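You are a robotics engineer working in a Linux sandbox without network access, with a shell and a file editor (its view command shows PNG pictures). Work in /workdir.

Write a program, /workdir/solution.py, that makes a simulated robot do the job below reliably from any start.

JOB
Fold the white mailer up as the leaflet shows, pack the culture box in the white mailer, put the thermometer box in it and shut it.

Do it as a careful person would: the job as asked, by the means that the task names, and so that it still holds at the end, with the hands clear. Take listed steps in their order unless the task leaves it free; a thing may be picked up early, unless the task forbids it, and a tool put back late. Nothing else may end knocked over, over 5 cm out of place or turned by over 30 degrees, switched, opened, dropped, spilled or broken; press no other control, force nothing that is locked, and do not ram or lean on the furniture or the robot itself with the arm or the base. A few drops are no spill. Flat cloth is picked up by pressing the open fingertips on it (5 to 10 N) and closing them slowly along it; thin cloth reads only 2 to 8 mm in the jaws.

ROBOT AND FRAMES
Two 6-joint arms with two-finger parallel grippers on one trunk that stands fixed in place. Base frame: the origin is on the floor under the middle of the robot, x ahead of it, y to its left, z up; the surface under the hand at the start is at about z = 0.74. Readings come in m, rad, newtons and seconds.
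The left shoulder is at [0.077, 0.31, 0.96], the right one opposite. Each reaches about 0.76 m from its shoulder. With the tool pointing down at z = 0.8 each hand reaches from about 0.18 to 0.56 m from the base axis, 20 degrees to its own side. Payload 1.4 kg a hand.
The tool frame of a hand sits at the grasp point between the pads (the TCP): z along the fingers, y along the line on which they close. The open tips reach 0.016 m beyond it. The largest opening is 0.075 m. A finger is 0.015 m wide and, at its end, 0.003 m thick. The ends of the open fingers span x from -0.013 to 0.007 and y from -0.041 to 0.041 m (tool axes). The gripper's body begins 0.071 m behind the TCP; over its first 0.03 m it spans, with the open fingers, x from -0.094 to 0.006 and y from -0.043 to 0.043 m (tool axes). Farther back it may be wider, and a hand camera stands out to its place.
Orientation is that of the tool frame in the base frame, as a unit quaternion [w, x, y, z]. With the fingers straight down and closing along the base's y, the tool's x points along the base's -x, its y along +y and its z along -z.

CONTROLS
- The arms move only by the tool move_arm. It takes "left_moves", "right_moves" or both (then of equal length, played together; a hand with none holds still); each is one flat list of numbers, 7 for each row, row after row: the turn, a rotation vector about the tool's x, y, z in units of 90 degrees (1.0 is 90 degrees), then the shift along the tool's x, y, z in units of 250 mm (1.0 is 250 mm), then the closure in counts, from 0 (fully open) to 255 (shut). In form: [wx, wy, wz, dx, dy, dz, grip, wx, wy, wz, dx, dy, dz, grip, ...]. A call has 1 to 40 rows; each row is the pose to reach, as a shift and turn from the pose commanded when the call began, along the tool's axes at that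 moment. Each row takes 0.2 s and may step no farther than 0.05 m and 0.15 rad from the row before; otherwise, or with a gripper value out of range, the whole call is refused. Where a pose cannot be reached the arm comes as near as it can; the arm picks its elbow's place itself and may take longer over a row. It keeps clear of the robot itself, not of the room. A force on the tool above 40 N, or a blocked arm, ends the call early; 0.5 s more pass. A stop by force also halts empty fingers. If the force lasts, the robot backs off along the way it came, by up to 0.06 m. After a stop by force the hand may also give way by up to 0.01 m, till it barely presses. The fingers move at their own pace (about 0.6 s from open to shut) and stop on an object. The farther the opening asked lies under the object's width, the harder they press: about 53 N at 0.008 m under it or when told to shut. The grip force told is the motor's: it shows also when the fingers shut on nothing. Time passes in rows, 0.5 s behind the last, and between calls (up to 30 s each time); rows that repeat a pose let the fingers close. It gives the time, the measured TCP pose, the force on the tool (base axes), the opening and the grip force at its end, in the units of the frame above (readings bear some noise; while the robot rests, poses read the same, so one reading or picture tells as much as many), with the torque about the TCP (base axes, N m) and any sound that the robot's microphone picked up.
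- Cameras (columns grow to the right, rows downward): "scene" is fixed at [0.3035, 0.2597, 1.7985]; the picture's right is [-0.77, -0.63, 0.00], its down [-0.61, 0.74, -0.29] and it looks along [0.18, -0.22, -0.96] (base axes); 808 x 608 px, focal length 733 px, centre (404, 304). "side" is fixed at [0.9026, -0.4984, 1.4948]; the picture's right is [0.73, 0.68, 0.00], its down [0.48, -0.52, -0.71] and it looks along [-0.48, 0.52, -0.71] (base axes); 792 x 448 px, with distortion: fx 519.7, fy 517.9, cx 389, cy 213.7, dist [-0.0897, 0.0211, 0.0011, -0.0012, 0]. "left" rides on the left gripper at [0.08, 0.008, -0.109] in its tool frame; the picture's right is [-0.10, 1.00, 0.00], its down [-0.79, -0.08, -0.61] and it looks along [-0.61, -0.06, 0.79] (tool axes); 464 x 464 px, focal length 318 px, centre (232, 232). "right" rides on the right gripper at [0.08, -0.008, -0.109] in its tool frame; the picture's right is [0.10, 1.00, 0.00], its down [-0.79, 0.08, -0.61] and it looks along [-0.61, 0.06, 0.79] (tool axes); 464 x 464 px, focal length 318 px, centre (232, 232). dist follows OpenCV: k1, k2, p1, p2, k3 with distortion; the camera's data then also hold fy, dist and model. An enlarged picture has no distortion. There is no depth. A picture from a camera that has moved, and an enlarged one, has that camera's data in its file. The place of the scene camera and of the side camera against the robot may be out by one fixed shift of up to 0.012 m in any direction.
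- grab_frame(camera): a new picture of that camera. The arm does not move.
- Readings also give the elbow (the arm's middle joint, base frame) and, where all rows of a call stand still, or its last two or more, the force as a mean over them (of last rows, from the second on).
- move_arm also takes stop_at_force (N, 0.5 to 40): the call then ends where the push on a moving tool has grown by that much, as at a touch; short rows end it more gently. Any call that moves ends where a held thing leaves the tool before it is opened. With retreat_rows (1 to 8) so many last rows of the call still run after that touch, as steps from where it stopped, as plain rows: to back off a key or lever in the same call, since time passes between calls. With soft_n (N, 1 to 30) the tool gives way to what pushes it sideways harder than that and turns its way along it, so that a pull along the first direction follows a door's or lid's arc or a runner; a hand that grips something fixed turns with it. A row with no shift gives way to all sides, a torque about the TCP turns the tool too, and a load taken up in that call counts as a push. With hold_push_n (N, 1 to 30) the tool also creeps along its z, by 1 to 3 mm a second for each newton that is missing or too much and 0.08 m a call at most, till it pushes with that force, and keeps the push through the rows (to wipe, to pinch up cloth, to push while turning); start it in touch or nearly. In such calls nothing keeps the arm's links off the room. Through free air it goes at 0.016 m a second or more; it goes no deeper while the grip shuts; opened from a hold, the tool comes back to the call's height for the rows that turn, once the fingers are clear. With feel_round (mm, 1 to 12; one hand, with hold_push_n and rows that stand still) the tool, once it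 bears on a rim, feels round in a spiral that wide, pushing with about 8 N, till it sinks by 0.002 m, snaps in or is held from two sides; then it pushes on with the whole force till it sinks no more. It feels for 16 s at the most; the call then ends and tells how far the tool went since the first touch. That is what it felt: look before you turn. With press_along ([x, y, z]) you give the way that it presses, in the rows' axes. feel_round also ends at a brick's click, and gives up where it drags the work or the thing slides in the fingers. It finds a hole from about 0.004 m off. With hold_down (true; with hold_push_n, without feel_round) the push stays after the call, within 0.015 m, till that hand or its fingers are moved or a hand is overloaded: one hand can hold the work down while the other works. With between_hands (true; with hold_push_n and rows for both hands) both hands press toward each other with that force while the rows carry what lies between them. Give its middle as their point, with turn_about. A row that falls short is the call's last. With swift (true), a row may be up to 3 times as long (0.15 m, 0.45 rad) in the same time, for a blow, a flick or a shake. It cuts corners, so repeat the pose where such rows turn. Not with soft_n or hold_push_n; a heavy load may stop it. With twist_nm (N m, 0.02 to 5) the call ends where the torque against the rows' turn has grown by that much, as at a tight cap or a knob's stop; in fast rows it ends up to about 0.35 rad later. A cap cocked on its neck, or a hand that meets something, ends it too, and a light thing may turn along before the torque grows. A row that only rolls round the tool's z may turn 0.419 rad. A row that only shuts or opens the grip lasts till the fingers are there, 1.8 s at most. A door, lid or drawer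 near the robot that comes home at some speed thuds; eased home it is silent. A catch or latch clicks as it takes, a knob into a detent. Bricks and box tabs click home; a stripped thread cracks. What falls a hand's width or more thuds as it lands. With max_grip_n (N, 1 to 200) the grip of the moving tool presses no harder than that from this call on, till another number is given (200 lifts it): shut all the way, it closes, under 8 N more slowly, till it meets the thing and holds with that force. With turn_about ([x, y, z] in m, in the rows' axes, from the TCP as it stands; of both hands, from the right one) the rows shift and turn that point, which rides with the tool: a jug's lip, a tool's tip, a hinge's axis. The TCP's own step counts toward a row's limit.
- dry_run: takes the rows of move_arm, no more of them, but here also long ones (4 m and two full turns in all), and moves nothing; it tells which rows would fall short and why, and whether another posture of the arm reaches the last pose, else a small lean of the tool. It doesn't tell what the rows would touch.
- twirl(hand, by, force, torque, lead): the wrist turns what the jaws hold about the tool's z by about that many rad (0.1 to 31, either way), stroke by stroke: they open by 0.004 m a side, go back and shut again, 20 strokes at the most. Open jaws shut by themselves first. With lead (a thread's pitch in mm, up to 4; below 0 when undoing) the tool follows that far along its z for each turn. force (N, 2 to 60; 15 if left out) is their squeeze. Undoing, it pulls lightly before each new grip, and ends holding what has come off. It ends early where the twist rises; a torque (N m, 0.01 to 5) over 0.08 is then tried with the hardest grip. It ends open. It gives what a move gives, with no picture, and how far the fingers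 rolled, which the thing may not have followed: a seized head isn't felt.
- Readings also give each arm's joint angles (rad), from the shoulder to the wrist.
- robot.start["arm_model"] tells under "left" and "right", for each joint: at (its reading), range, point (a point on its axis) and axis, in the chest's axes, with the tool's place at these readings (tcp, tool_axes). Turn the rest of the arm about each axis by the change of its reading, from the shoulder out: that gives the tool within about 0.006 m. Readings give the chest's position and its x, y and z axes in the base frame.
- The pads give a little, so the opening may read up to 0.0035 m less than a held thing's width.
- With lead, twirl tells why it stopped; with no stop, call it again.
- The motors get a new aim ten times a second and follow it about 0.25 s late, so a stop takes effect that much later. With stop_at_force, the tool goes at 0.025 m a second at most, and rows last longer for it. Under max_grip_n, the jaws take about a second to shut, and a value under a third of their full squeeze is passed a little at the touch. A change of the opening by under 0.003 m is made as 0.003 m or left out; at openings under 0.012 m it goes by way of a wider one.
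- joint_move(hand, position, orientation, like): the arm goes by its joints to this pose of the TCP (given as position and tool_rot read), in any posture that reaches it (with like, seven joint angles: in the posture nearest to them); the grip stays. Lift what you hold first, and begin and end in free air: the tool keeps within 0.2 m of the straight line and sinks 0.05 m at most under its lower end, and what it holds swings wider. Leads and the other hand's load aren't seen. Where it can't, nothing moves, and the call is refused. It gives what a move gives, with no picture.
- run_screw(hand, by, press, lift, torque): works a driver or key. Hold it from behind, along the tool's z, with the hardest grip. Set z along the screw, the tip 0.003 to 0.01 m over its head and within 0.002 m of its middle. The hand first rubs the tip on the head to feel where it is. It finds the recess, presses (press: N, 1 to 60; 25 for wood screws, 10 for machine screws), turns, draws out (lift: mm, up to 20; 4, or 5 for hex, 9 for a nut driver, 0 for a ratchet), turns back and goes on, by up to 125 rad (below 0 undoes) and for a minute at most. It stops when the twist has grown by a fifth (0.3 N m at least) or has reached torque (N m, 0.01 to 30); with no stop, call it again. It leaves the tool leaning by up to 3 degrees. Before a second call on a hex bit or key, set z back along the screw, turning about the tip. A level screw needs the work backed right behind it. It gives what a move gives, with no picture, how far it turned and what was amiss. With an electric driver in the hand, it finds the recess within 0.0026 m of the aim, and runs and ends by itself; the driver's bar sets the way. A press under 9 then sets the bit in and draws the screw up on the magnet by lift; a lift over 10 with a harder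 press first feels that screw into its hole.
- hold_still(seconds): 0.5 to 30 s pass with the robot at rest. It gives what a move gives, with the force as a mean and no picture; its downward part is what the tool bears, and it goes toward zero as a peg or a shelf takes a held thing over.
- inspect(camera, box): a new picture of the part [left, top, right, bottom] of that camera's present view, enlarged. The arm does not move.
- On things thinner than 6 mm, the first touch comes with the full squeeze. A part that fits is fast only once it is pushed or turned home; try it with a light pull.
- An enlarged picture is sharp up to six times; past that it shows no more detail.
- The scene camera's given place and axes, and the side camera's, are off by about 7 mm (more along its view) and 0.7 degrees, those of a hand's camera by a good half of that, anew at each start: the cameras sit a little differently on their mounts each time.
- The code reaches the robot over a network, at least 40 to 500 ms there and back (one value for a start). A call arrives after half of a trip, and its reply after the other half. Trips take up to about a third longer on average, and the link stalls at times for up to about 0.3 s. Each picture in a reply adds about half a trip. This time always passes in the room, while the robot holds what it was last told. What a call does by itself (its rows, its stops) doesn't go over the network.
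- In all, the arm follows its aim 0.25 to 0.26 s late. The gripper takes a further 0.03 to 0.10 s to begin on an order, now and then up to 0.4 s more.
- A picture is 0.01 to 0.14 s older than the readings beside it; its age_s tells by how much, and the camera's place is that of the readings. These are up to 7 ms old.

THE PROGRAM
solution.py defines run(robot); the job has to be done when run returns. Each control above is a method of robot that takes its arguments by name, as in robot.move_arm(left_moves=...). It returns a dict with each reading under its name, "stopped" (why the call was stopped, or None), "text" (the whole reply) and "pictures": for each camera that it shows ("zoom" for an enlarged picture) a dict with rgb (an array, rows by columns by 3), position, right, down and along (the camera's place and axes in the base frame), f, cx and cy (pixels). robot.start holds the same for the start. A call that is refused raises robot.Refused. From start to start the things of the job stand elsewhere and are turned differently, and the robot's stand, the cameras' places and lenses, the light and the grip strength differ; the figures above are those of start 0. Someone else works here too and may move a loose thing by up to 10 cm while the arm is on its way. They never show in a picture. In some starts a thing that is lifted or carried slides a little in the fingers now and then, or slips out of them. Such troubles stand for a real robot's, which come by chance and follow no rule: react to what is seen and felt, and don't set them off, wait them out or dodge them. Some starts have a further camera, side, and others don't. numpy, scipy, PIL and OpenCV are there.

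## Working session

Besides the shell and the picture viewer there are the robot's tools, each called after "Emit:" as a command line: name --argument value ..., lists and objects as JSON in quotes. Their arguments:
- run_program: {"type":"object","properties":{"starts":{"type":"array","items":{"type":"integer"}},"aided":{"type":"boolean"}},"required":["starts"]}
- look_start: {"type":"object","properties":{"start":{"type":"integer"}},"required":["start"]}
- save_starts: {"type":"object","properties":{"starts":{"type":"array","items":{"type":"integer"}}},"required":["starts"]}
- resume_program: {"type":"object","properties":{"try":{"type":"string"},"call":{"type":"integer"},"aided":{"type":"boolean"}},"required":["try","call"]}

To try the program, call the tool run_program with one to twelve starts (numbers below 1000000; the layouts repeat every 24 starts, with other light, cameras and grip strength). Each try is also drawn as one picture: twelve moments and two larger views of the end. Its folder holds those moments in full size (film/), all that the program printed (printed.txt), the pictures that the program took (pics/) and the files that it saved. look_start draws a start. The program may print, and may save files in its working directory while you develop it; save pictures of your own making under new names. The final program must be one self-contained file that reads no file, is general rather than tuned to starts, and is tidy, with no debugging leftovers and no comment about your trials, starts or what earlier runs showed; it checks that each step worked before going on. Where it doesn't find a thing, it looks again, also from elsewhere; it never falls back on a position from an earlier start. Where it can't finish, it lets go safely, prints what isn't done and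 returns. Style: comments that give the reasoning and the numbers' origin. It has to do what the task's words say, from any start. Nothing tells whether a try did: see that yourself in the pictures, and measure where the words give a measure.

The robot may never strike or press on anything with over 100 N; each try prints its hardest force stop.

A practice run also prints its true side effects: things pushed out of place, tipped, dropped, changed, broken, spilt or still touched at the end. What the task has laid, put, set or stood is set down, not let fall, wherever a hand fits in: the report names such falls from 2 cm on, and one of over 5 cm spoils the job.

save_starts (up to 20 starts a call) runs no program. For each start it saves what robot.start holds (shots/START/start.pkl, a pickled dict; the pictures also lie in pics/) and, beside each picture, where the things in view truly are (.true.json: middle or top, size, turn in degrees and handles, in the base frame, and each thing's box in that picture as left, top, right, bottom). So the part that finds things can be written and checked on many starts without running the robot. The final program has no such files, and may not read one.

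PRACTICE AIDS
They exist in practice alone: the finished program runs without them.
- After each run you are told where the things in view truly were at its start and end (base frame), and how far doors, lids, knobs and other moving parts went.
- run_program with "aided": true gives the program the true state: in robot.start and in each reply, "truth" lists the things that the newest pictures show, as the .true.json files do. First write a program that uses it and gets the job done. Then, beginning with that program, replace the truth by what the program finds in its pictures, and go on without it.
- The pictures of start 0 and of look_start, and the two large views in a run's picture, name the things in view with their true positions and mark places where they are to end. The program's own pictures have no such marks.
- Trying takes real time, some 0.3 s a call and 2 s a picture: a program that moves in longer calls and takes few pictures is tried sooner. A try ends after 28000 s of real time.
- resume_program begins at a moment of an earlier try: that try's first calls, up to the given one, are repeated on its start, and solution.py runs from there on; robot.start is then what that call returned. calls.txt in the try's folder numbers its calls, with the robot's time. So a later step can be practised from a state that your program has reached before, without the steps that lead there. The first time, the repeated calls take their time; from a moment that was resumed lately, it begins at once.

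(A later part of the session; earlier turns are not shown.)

```bash
cd /workdir; ls -la . src; wc -l src/*.py; cat solution.py
```

```text
.:
total 60
drwxr-xr-x  8 agent agent 4096 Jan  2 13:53 .
drwxr-xr-x 22 root  root  4096 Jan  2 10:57 ..
-rw-r--r--  1 agent agent 1287 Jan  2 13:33 geo0.py
-rw-r--r--  1 agent agent 1268 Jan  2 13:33 geo1.py
-rw-r--r--  1 agent agent  456 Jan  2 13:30 mont.py
drwxr-xr-x  2 agent agent 4096 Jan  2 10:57 pics
drwxr-xr-x 22 agent agent 4096 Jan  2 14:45 runs
drwxr-xr-x 26 agent agent 4096 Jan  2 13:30 shots
-rw-r--r--  1 agent agent  631 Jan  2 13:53 sn.py
-rw-r--r--  1 agent agent 1540 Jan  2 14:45 solution.py
drwxr-xr-x  3 agent agent 4096 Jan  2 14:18 src
drwxr-xr-x  3 agent agent 4096 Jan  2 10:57 start0
drwxr-xr-x  2 agent agent 4096 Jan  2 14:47 v

src:
total 116
drwxr-xr-x 3 agent agent  4096 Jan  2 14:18 .
drwxr-xr-x 8 agent agent  4096 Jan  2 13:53 ..
drwxr-xr-x 2 agent agent  4096 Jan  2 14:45 __pycache__
-rw-r--r-- 1 agent agent  4256 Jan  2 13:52 a_base.py
-rw-r--r-- 1 agent agent  5852 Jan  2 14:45 b_model.py
-rw-r--r-- 1 agent agent 10011 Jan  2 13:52 c_see.py
-rw-r--r-- 1 agent agent  4047 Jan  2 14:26 clear.py
-rw-r--r-- 1 agent agent 12046 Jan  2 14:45 d_rig.py
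-rw-r--r-- 1 agent agent  2624 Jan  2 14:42 dev.py
-rw-r--r-- 1 agent agent  2135 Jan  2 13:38 dev0.py
-rw-r--r-- 1 agent agent  5354 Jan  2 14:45 e_survey.py
-rw-r--r-- 1 agent agent   751 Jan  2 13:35 kin0.py
-rw-r--r-- 1 agent agent   663 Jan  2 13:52 t_blank.py
-rw-r--r-- 1 agent agent  1176 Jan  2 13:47 t_cal.py
-rw-r--r-- 1 agent agent  1661 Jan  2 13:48 t_cal2.py
-rw-r--r-- 1 agent agent  3457 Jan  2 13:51 t_fing.py
-rw-r--r-- 1 agent agent   536 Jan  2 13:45 t_fr.py
-rw-r--r-- 1 agent agent  1122 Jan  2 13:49 t_fr2.py
-rw-r--r-- 1 agent agent   902 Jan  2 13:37 t_grip.py
-rw-r--r-- 1 agent agent   676 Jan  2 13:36 t_kin.py
-rw-r--r-- 1 agent agent   286 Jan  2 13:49 t_util.py
-rw-r--r-- 1 agent agent  2017 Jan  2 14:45 x.py
  137 src/a_base.py
  126 src/b_model.py
  212 src/c_see.py
   63 src/clear.py
  241 src/d_rig.py
   41 src/dev.py
   41 src/dev0.py
  117 src/e_survey.py
   13 src/kin0.py
   10 src/t_blank.py
   22 src/t_cal.py
   32 src/t_cal2.py
   57 src/t_fing.py
    9 src/t_fr.py
   17 src/t_fr2.py
   18 src/t_grip.py
   12 src/t_kin.py
    5 src/t_util.py
   30 src/x.py
 1203 total
import sys; sys.path.insert(0,'/workdir/src')
from x import *
def run(robot):
    j=X(dev.Proxy(robot)); j.start_no=dev.start_no(); j.survey(); dev.save(j,'survey')
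    h='right'; W='front wall'; x=45
    def rr(phi): return turn(EX,-D(phi))@frame([-.15,0,-1],[1,0,0])
    f=np.sign(rr(0)[1,1]); P=(0,0,-20); y=-53
    j.follow(right=j.swing(h,j.at([x,y,60],rr(-3),OPEN,f)))
    j.go(h,j.at([x,y,12],rr(-3),OPEN,f)); j.go(h,j.at([x,y,3],rr(-3),OPEN,f),j.at([x,y,3],rr(-3),OPEN,f,P),step=.005); j.rep(h,'down')
    j.snap('down',['right'])
    for cyc in range(2):
        gap=OPEN; phi=-3 if cyc==0 else 0
        while j.reply[h+'_grip_force']<5 and gap>.045:
            gap-=.0035; j.go(h,j.at([x,y,3],rr(phi),gap,f,P)); j.rep(h,f'gap {gap*1000:.0f} '+j.ang(W),f*.522*j.arms[h].opening)
        for phi,g in [(10,gap),(18,gap-.003),(28,gap-.003)]:
            j.go(h,j.at([x,y,3],rr(phi),g,f,P),step=.008); j.rep(h,f'phi {phi} '+j.ang(W),f*.522*j.arms[h].opening)
        j.snap('rolled',['right'])
        j.go(h,j.at([x,y,3],rr(28),OPEN,f,P),j.at([x,y,3],rr(0),OPEN,f,P)); j.rep(h,'back '+j.ang(W))
    P=(0,0,-10)
    for g in (.055,.045,.035,.02,.008):
        j.go(h,j.at([x,y,3],rr(0),g,f,P),step=.004); j.rep(h,'close '+j.ang(W))
    j.snap('closed',['right','side'])
    j.go(h,j.at([x,y,3],rr(14),g,f,P),step=.008); j.rep(h,'over '+j.ang(W))
    j.go(h,j.at([x,y,3],rr(0),.03,f,P),step=.008); j.rep(h,'let go '+j.ang(W))
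    j.go(h,j.at([x,y,3],rr(0),.03,f),j.at([x,y+5,100],rr(0),.03,f)); j.snap('end')
    dev.save(j,'front')
```

```bash
cd /workdir; cat src/a_base.py src/b_model.py src/d_rig.py
```

```text
import copy

import cv2
import numpy as np
from scipy.optimize import least_squares
from scipy.spatial.transform import Rotation

HANDS = ("left", "right")
SIDE = {"left": 1.0, "right": -1.0}
EX, EY, EZ = np.eye(3)
TABLE = 0.74


def unit(v):
    v = np.asarray(v, float)
    return v / np.linalg.norm(v)


def turn(axis, angle):
    """Rotation matrix about a unit axis."""
    x, y, z = axis
    k = np.array([[0, -z, y], [z, 0, -x], [-y, x, 0]], float)
    return np.eye(3) + np.sin(angle) * k + (1 - np.cos(angle)) * (k @ k)


def rotmat(v):
    a = np.linalg.norm(v)
    return turn(np.asarray(v) / a, a) if a > 1e-12 else np.eye(3)


def rotvec(r):
    return Rotation.from_matrix(r).as_rotvec()


def pose(r=None, p=None):
    t = np.eye(4)
    if r is not None:
        t[:3, :3] = r
    if p is not None:
        t[:3, 3] = p
    return t


def inv(t):
    return pose(t[:3, :3].T, -t[:3, :3].T @ t[:3, 3])


def apply(t, p):
    return np.asarray(p, float) @ t[:3, :3].T + t[:3, 3]


def twist(v):
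    """Pose from six numbers: a rotation vector and a shift."""
    return pose(rotmat(v[:3]), v[3:6])


def about(point, axis, angle):
    r = turn(axis, angle)
    return pose(r, np.asarray(point, float) - r @ point)


def frame(z, x):
    """Tool axes with the fingers along z and the camera's side towards x."""
    z = unit(z)
    x = unit(np.asarray(x, float) - z * np.dot(x, z))
    return np.stack([x, np.cross(z, x), z], 1)


def blend(a, b, s):
    r = a[:3, :3] @ rotmat(s * rotvec(a[:3, :3].T @ b[:3, :3]))
    return pose(r, a[:3, 3] + s * (b[:3, 3] - a[:3, 3]))


def apart(a, b):
    """Distance and angle between two poses."""
    c = (np.trace(a[:3, :3].T @ b[:3, :3]) - 1) / 2
    return np.linalg.norm(a[:3, 3] - b[:3, 3]), np.arccos(np.clip(c, -1, 1))


def wrap(a):
    return (a + np.pi) % (2 * np.pi) - np.pi


# ---------------------------------------------------------------- the arms
# The links are those of robot.start["arm_model"], turned to the joint angles
# Q_REF: upper arm upright, forearm level, fingers straight down.
Q_REF = np.array([0, 0, np.pi / 2, np.pi / 2, np.pi / 2, 0])
Q_MIN = np.array([-2.583, -1.536, 0.035, -1.536, 0.035, -2.059])
Q_MAX = np.array([3.019, 2.059, 3.054, 1.536, 3.107, 2.059])
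R_DOWN = np.diag([-1.0, 1.0, -1.0])
WRIST_IN_TOOL = np.array([-0.044, 0.0, -0.1663])
UPPER, FORE, FORE_BEND = 0.264, np.hypot(0.245, 0.06), np.arctan2(0.06, 0.245)


def joint_lines(hand):
    s = SIDE[hand]
    points = np.array([[0.06, 0.3 * s, 0.96], [0.08, 0.3 * s, 0.96], [0.08, 0.3 * s, 1.224],
                       [0.325, 0.3 * s, 1.284], [0.325, 0.3 * s, 1.21], [0.325, 0.3 * s, 1.21]])
    axes = np.array([-s * EZ, EY, EY, EY, s * EX, s * EZ])
    return points, axes


LINES = {hand: joint_lines(hand) for hand in HANDS}


def forward(hand, q):
    """Tool pose, and the joints' points and axes, at the joint angles q."""
    points, axes = LINES[hand]
    r, p = np.eye(3), np.zeros(3)
    pts, axs = np.zeros((6, 3)), np.zeros((6, 3))
    for i in range(6):
        pts[i], axs[i] = r @ points[i] + p, r @ axes[i]
        r = r @ turn(axes[i], q[i] - Q_REF[i])
        p = pts[i] - r @ points[i]
    r = r @ R_DOWN
    return pose(r, pts[5] - r @ WRIST_IN_TOOL), pts, axs


def inverse(hand, t):
    """Joint angles (elbow up) for a tool pose, and the least margin to a limit in rad."""
    s = SIDE[hand]
    w = apply(t, WRIST_IN_TOOL) - LINES[hand][0][0]
    yaw = np.arctan2(w[1], w[0])
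    m = turn(EZ, -yaw) @ t[:3, :3] @ R_DOWN
    pitch = np.arctan2(m[0, 2], m[2, 2])
    lean = -np.arcsin(np.clip(m[1, 2], -1, 1))
    roll = np.arctan2(m[1, 0], m[1, 1])
    x = np.hypot(w[0], w[1]) - 0.02 + 0.074 * np.sin(pitch)
    z = w[2] + 0.074 * np.cos(pitch)
    d = np.hypot(x, z)
    spare = UPPER + FORE - d
    d = np.clip(d, 0.02, UPPER + FORE - 1e-6)
    q2 = np.arctan2(x, z) - np.arccos((UPPER ** 2 + d * d - FORE ** 2) / (2 * UPPER * d))
    q3 = np.pi - np.arccos((UPPER ** 2 + FORE ** 2 - d * d) / (2 * UPPER * FORE)) + FORE_BEND
    q = np.array([-s * yaw, q2, q3, pitch - q2 - q3 + np.pi, s * lean + np.pi / 2, s * roll])
    # A stretched elbow counts as a limit too: 0.01 m of spare reach is worth 0.1 rad.
    return q, min((q - Q_MIN).min(), (Q_MAX - q).min(), 10 * spare)
from a_base import *


# -------------------------------------------------------------- the mailer
# Mailer frame: origin in the middle of the floor panel's underside, x along the
# floor, y towards the lid. The outline (mm) was traced from a rectified picture
# of the blank. Each panel is a stiff plate; its crease lies at half thickness.
BOARD = 0.003
FRONT_Y, SIDE_X, WALL = 0.0615, 0.1033, 0.063


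def both_halves(half):
    """A polygon that is symmetric about x = 0, from its half at x > 0."""
    return half + [(-x, y) for x, y in reversed(half)]


def make_panels():
    """name: (parent, point on the crease, crease axis, outline), all in the flat blank."""
    notch = [(11.1, -124.7), (9.8, -119.4), (5.9, -115.4), (1.5, -114.0)]
    table = {
        "floor": (None, (0, 0), EX, both_halves([(103.3, -61.5), (103.3, 61.5)])),
        "front": ("floor", (0, -61.5), -EX, both_halves(notch[::-1] + [(101, -124.7), (101, -61.5)])),
        "back": ("floor", (0, 61.5), EX, both_halves([(101, 61.5), (101, 125.5)])),
        "lid": ("back", (0, 124.5), EX, both_halves([(93, 124.5), (93, 245.5)])),
        "tuck": ("lid", (0, 244.1), EX, both_halves(
            [(87.6, 244.1), (87.7, 280), (86, 288.4), (81.3, 295.3), (74.2, 300.1), (66, 302)])),
    }
    ear = [(100, 65.1), (154, 65.1), (157.9, 69), (157.9, 106.8), (133, 120.6), (100, 122.6)]
    tab = [(234.9, 20.3), (238, 22.5), (238, 42.3), (234.9, 44.6), (234.9, 55.9), (173, 58.7)]
    wing = [(92.2, 128.2), (101.5, 129.3), (110.3, 133.4), (119.3, 140.3), (128.9, 150.7),
            (146.6, 178.5), (146.5, 219), (92.2, 238.6)]
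    outer = [(103.3, 61.5), (109.7, 63.2), (167.5, 63.2)]
    for s in (1, -1):
        for name, parent, x, outline in [
                ("outer", "floor", 103.3, outer + [(x, -y) for x, y in outer[::-1]]),
                ("top", ("outer", s), 166.3, [(166.3, 58.7), (173, 58.7), (173, -58.7), (166.3, -58.7)]),
                ("inner", ("top", s), 173.0, tab + [(x, -y) for x, y in tab[::-1]]),
                ("front ear", "front", 100.0, [(x, -y) for x, y in ear]),
                ("back ear", "back", 100.0, ear),
                ("wing", "lid", 92.2, wing)]:
            table[name, s] = (parent, (s * x, 0), -s * EY, [(s * x, y) for x, y in outline])
    panels = {}
    for name, (parent, point, axis, outline) in table.items():
        outline = np.array(outline, float) / 1000
        after = np.roll(outline, -1, 0)
        if np.sum(outline[:, 0] * after[:, 1] - outline[:, 1] * after[:, 0]) < 0:
            outline = outline[::-1]
        panels[name] = (parent, np.array([point[0] / 1000, point[1] / 1000, BOARD / 2]), axis, outline)
    return panels


PANELS = make_panels()
CREASES = [name for name in PANELS if name != "floor"]
SLOTS = [np.array([(x - 2.3, y + 13), (x + 2.3, y + 13), (x + 2.3, y - 13), (x - 2.3, y - 13)]) / 1000
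         for x in (-97.2, 97.2) for y in (-32.5, 32.5)]


def panel_poses(base, angles):
    """For each panel, the pose that takes points of the flat blank to their places."""
    poses = {"floor": base}
    for name in CREASES:
        parent, point, axis, _ = PANELS[name]
        a = angles.get(name, 0.0)
        poses[name] = poses[parent] @ about(point, axis, a) if a else poses[parent]
    return poses


def inside(outline, pts):
    """Which of the points (..., 2) lie inside a polygon."""
    x, y = pts[..., 0], pts[..., 1]
    result = np.zeros(x.shape, bool)
    for (x0, y0), (x1, y1) in zip(outline, np.roll(outline, -1, 0)):
        if y0 != y1:
            result ^= ((y0 > y) != (y1 > y)) & (x < x0 + (y - y0) * (x1 - x0) / (y1 - y0))
    return result


def along_outline(outline, step):
    """Evenly spread points on a polygon, with the outward normals."""
    pts, normals = [], []
    for a, b in zip(outline, np.roll(outline, -1, 0)):
        length = np.linalg.norm(b - a)
        if length < 0.004:
            continue
        n = max(1, int(round(length / step)))
        pts += [a + (b - a) * (i + 0.5) / n for i in range(n)]
        normals += [np.array([b[1] - a[1], a[0] - b[0]]) / length] * n
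    return np.array(pts), np.array(normals)


def blank_outline(step):
    """Points and outward normals on the rim of the flat blank's upper face, slots included."""
    found = [along_outline(p[3], step) for p in PANELS.values()] + [along_outline(s, step) for s in SLOTS]
    pts, normals = (np.concatenate(c) for c in zip(*found))
    free = np.ones(len(pts), bool)
    for p in PANELS.values():
        free &= ~inside(p[3], pts + 0.0035 * normals)
    for s in SLOTS:
        free |= inside(s, pts + 0.0035 * normals)
    pts, normals = pts[free], normals[free]
    return np.c_[pts, np.full(len(pts), BOARD)], np.c_[normals, np.zeros(len(pts))]


# --------------------------------------------------------------- the hands
TIP_Z, OPEN = 0.016, 0.075


def box_corners(xs, ys, zs):
    return np.array([(x, y, z) for x in xs for y in ys for z in zs], float)


def hand_parts(opening):
    """Convex pieces of a hand (tool frame), measured in pictures of it from three sides."""
    h = 500 * opening
    parts = []
    for s in (1, -1):
        # A finger is a wedge: (x from, x to, z, thickness) in mm.
        cuts = [(-6, 6.5, 16, 3), (-26, 6.5, -7, 7.5), (-66, 7, -42, 18), (-97, 7, -64, 24), (-97, 7, -73, 24)]
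        for pair in zip(cuts, cuts[1:]):
            parts.append(np.concatenate([box_corners((a, b), (s * h, s * (h + t)), (z,)) for a, b, z, t in pair]))
    parts.append(box_corners((-98, 8), (-max(49, h + 24), max(49, h + 24)), (-96, -71)))
    parts.append(box_corners((-92, -12), (-32, 32), (-150, -96)))
    parts.append(box_corners((-78, -10), (-38, 38), (-215, -150)))
    parts.append(box_corners((-14, 80), (-14, 14), (-128, -114)))
    parts.append(box_corners((72, 108), (-22, 22), (-140, -104)))
    return [p / 1000 for p in parts]
from c_see import *


# ------------------------------------------------- where the hands truly are
def gravity_torques(hand, q):
    """Rough torques of the arm's own weight; they only serve to scale its sag."""
    t, pts, axes = forward(hand, q)
    masses = np.array([0, 1.4, 1.0, 0.45, 0.4, 0.6])
    centres = np.array([pts[0], (pts[1] + pts[2]) / 2, (pts[2] + pts[3]) / 2, (pts[3] + pts[4]) / 2, pts[5],
                        apply(t, [-0.044, 0, -0.09])])
    moments = np.cumsum((masses[:, None] * centres)[::-1], 0)[::-1] - np.cumsum(masses[::-1])[::-1, None] * pts
    return -9.81 * (moments[:, 1] * axes[:, 0] - moments[:, 0] * axes[:, 1])


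class Arm:
    """The readings come from the motors. What lies between them and the true tool pose is
    fitted at each start: the joints' zero errors, sag and play, and the place of the arm's foot."""

    # zero errors (rad), sag (rad / N m), play (rad), foot (rad, m): typical values and their spread
    MEAN = np.r_[np.zeros(6), [0, 7e-4, 5e-4, 9e-3, 0.012, 0], [-0.0023, -0.0012, -5e-4, -9e-4, -0.0025, -0.0013],
                 [0, -0.015, 0, 0, 0, 0]]
    SIGMA = np.r_[[0.02, 0.015, 0.02, 0.05, 0.04, 0.03], [1e-6, 5e-4, 1e-3, 5e-3, 8e-3, 1e-6], np.full(6, 8e-4),
                  [0.006, 0.01, 0.015, 0.025, 0.025, 0.005]]
    # How far a command has to lead each joint before friction lets it move (rad), as read in free air.
    FRICTION = np.array([0.0065, 0.027, 0.019, 0.024, 0.016, 0.012])
    # The joints' stiffness (N m / rad), from the forces read while pressing on the table.
    STIFFNESS = np.array([70, 75, 70, 12, 10, 8])

    def __init__(self, hand):
        self.hand = hand
        self.errors = self.MEAN.copy()
        self.mount = None
        self.friction = self.FRICTION.copy()
        self.droop = np.zeros(6)
        self.q = None
        self.heading = np.zeros(6)
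        self.command = None
        self.goal = None
        self.lags = []
        self.opening = OPEN

    def foot(self, errors):
        shoulder = pose(None, LINES[self.hand][0][0])
        return shoulder @ twist(errors[18:]) @ inv(shoulder)

    def true_pose(self, q=None, heading=None, errors=None):
        q, heading = (self.q, self.heading) if q is None else (q, heading)
        e = self.errors if errors is None else errors
        bent = q + e[:6] + e[6:12] * gravity_torques(self.hand, q) + e[12:18] * heading
        return self.foot(e) @ forward(self.hand, bent)[0]

    def motor_angles(self, t):
        """Motor angles that put the tool truly at t (play aside), and their margin to the limits."""
        e = self.errors
        q, margin = inverse(self.hand, inv(self.foot(e)) @ t)
        q = q - e[:6] - e[6:12] * gravity_torques(self.hand, q)
        return q, min(margin, (q - Q_MIN).min(), (Q_MAX - q).min())

    def calibrate(self, told_mount, fingers, views):
        """Fit the errors to camera poses that were measured on the blank."""
        def weight(information, floor):
            spread = np.linalg.inv(information + np.eye(6)) + np.diag(floor ** 2)
            return np.linalg.cholesky(np.linalg.inv(spread)).T

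        # What the model leaves unexplained is about 2 mrad and 0.5 mm.
        weights = [weight(v[3], np.array([0.002] * 3 + [0.0005] * 3)) for v in views]
        finger_weight = weight(fingers[1], np.array([0.002] * 3 + [0.0005] * 3))

        def misses(x):
            errors, mount = self.MEAN + x[:24] * self.SIGMA, told_mount @ twist(x[24:] * MOUNT_SIGMA)
            out = [x, finger_weight @ (x[24:] * MOUNT_SIGMA - fingers[0])]
            for (q, heading, seen, _), w in zip(views, weights):
                d = inv(seen) @ self.true_pose(q, heading, errors) @ mount
                out.append(w @ np.r_[rotvec(d[:3, :3]), d[:3, 3]])
            return np.concatenate(out)

        fit = least_squares(misses, np.zeros(30), loss="soft_l1", f_scale=2.5, max_nfev=25)
        self.errors = self.MEAN + fit.x[:24] * self.SIGMA
        self.mount = told_mount @ twist(fit.x[24:] * MOUNT_SIGMA)
        return np.sqrt(np.mean(fit.fun[36:] ** 2))


class Trouble(Exception):
    """A step went wrong; the text says how."""


class Aim:
    """What a hand is to do at one moment: its true pose, its opening, and the force (base
    axes) with which it pushes at a fingertip, which lies at this y of the tool."""

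    def __init__(self, t, gap, push=(0, 0, 0), y=0.0):
        self.t, self.gap, self.push, self.y = t, gap, np.asarray(push, float), y

    def tip(self):
        return apply(self.t, [0, self.y, TIP_Z])

    def towards(self, other, s):
        """Part of the way to another aim; the fingertip goes straight."""
        y = self.y + s * (other.y - self.y)
        r = blend(self.t, other.t, s)[:3, :3]
        tip = self.tip() + s * (other.tip() - self.tip())
        return Aim(pose(r, tip - r @ [0, y, TIP_Z]), self.gap + s * (other.gap - self.gap),
                   self.push + s * (other.push - self.push), y)

    def shifted(self, by):
        return Aim(pose(None, by) @ self.t, self.gap, y=self.y)

    def pushing(self, force):
        return Aim(self.t, self.gap, force, self.y)


def through(start, aims, step=0.012):
    """One aim for each row of 0.2 s: at most step (m), and 6 rad or 600 N for each metre of it."""
    path = []
    for b in aims:
        a = path[-1] if path else start
        d, turned = apart(a.t, b.t)
        n = int(max(d, turned / 6, np.linalg.norm(b.push - a.push) / 600, abs(b.gap - a.gap) / 2) / step) + 1
        path += [a.towards(b, (i + 1) / n) for i in range(n)]
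    return path


class Rig:
    """Both arms, driven along true poses with their errors and friction allowed for."""

    def __init__(self, robot):
        self.robot = robot
        self.arms = {hand: Arm(hand) for hand in HANDS}
        self.reply = None
        self.grip_limit = 200
        self.note(robot.start)
        for hand, arm in self.arms.items():
            arm.mount = inv(self.read_pose(hand)) @ Picture(robot.start["pictures"][hand]).told

    def read_pose(self, hand):
        w, x, y, z = self.reply[hand + "_tool_rot"]
        return pose(Rotation.from_quat([x, y, z, w]).as_matrix(), self.reply[hand + "_position"])

    def note(self, reply):
        self.reply = reply
        for hand, arm in self.arms.items():
            arm.q = np.array(reply[hand + "_joint angles"])[[0, 1, 3, 4, 5, 6]]
            arm.opening = reply[hand + "_gripper_width"]
        return reply

    def take_over(self, hand):
        """Rows count from the last command, which no reading tells: give one that is known."""
        arm = self.arms[hand]
        t = forward(hand, arm.q)[0]
        x, y, z, w = Rotation.from_matrix(t[:3, :3]).as_quat()
        self.note(self.robot.joint_move(hand=hand, position=t[:3, 3].tolist(), orientation=[w, x, y, z],
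                                        like=np.insert(arm.q, 2, 0).tolist()))
        arm.command, arm.heading = t, np.zeros(6)
        arm.goal = Aim(arm.true_pose(), arm.goal.gap if arm.goal else OPEN)

    def commands(self, arm, path):
        """Joint commands for a path. The joints are springs with friction: each is led by its
        friction the way it moves, and by the twist that gives the wanted force."""
        mark, out = arm.motor_angles(arm.goal.t)[0], []
        for aim in path:
            q, margin = arm.motor_angles(aim.t)
            if margin < -0.03:
                raise Trouble("the %s hand cannot reach %s" % (arm.hand, np.round(aim.tip(), 3)))
            # A joint turns round only once the path has gone back by more than the readings' grain.
            moved = np.abs(q - mark) > np.where((q - mark) * arm.heading > 0, 0, 0.002)
            arm.heading = np.where(moved, np.sign(q - mark), arm.heading)
            mark = np.where(moved, q, mark)
            lead = arm.heading * (arm.friction - arm.errors[12:18]) - arm.droop
            t, pts, axes = forward(arm.hand, q)
            lead += np.cross(axes, apply(t, [0, aim.y, TIP_Z]) - pts) @ aim.push / arm.STIFFNESS
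            out.append(np.r_[np.clip(q + lead, Q_MIN + 0.002, Q_MAX - 0.002), aim.gap])
        arm.goal = path[-1]
        return out

    def follow(self, rest=1, **paths):
        """Move the named hands along their paths, together; rest more rows let them settle."""
        wanted = {hand: self.commands(self.arms[hand], path) for hand, path in paths.items()}
        last = {hand: np.r_[inverse(hand, self.arms[hand].command)[0], qs[0][6]] for hand, qs in wanted.items()}
        rows = {hand: [] for hand in paths}
        for k in range(max(map(len, wanted.values())) + rest):
            aim = {hand: qs[min(k, len(qs) - 1)] for hand, qs in wanted.items()}
            gaps = [apart(forward(hand, last[hand])[0], forward(hand, aim[hand])[0]) for hand in paths]
            # Rows are put in where a step would pass the robot's limits of 0.05 m and 0.15 rad.
            n = max(max(int(d / 0.046), int(a / 0.14)) for d, a in gaps) + 1
            for hand in paths:
                rows[hand] += [last[hand] + (aim[hand] - last[hand]) * (i + 1) / n for i in range(n)]
            last = aim
        for k in range(0, len(rows[hand]), 40):
            moves = {}
            for hand in paths:
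                arm, numbers = self.arms[hand], []
                for q in rows[hand][k:k + 40]:
                    t = forward(hand, q)[0]
                    d = inv(arm.command) @ t
                    closure = round(255 * np.clip(1 - q[6] / OPEN, 0, 1))
                    numbers += [*(rotvec(d[:3, :3]) / (np.pi / 2)), *(d[:3, 3] / 0.25), closure]
                moves[hand + "_moves"] = [float(v) for v in numbers]
                arm.command = t
            reply = self.note(self.robot.move_arm(**moves, max_grip_n=self.grip_limit))
            # After a stop or a row that fell short, the command is no longer the one that was sent.
            trouble = reply["stopped"] or next((key for key in reply if "out of reach" in key), None)
            if trouble:
                for hand in paths:
                    self.take_over(hand)
                raise Trouble(trouble)

    def go(self, hand, *aims, step=0.012, rest=1):
        self.follow(rest, **{hand: through(self.arms[hand].goal, aims, step)})

    def swing(self, hand, target, start=None, step=0.035):
        """A path to an aim that is straight in the joints, for long ways through free air."""
        arm = self.arms[hand]
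        start = start or arm.goal
        a, b = arm.motor_angles(start.t)[0], arm.motor_angles(target.t)[0]
        n = max(int(np.abs(b - a).max() / (3 * step)), int(apart(start.t, target.t)[0] / step)) + 1
        return [Aim(arm.true_pose(a + (b - a) * (i + 1) / n, 0), target.gap) for i in range(n - 1)] + [target]

    def learn_friction(self, hand):
        """After a move through free air, each joint trails its command by its friction and droop."""
        arm = self.arms[hand]
        arm.lags.append((arm.heading, inverse(hand, arm.command)[0] - arm.q))
        headings, lags = (np.array(v) for v in zip(*arm.lags))
        for i in range(6):
            rows = np.r_[np.c_[headings[:, i], -np.ones(len(lags))], np.eye(2)]
            arm.friction[i], arm.droop[i] = np.linalg.lstsq(rows, np.r_[lags[:, i], arm.FRICTION[i], 0], rcond=None)[0]

    def hand_picture(self, hand):
        arm = self.arms[hand]
        pic = Picture(self.robot.grab_frame(camera=hand)["pictures"][hand])
        pic.pose = arm.true_pose() @ arm.mount
        pic.hide([apply(arm.true_pose(), p) for p in hand_parts(arm.opening)[:9]], 6)
        return pic

    def body(self, hand):
        """Convex pieces that cover a hand and its arm."""
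        arm = self.arms[hand]
        t = arm.true_pose()
        pts = apply(arm.foot(arm.errors), forward(hand, arm.q)[1])
        ball = 0.05 * np.concatenate([np.eye(3), -np.eye(3), box_corners(*[(-0.577, 0.577)] * 3)])
        links = [np.concatenate([pts[i] + ball, pts[i + 1] + ball]) for i in (1, 2, 3)]
        return [apply(t, p) for p in hand_parts(arm.opening)] + links
```

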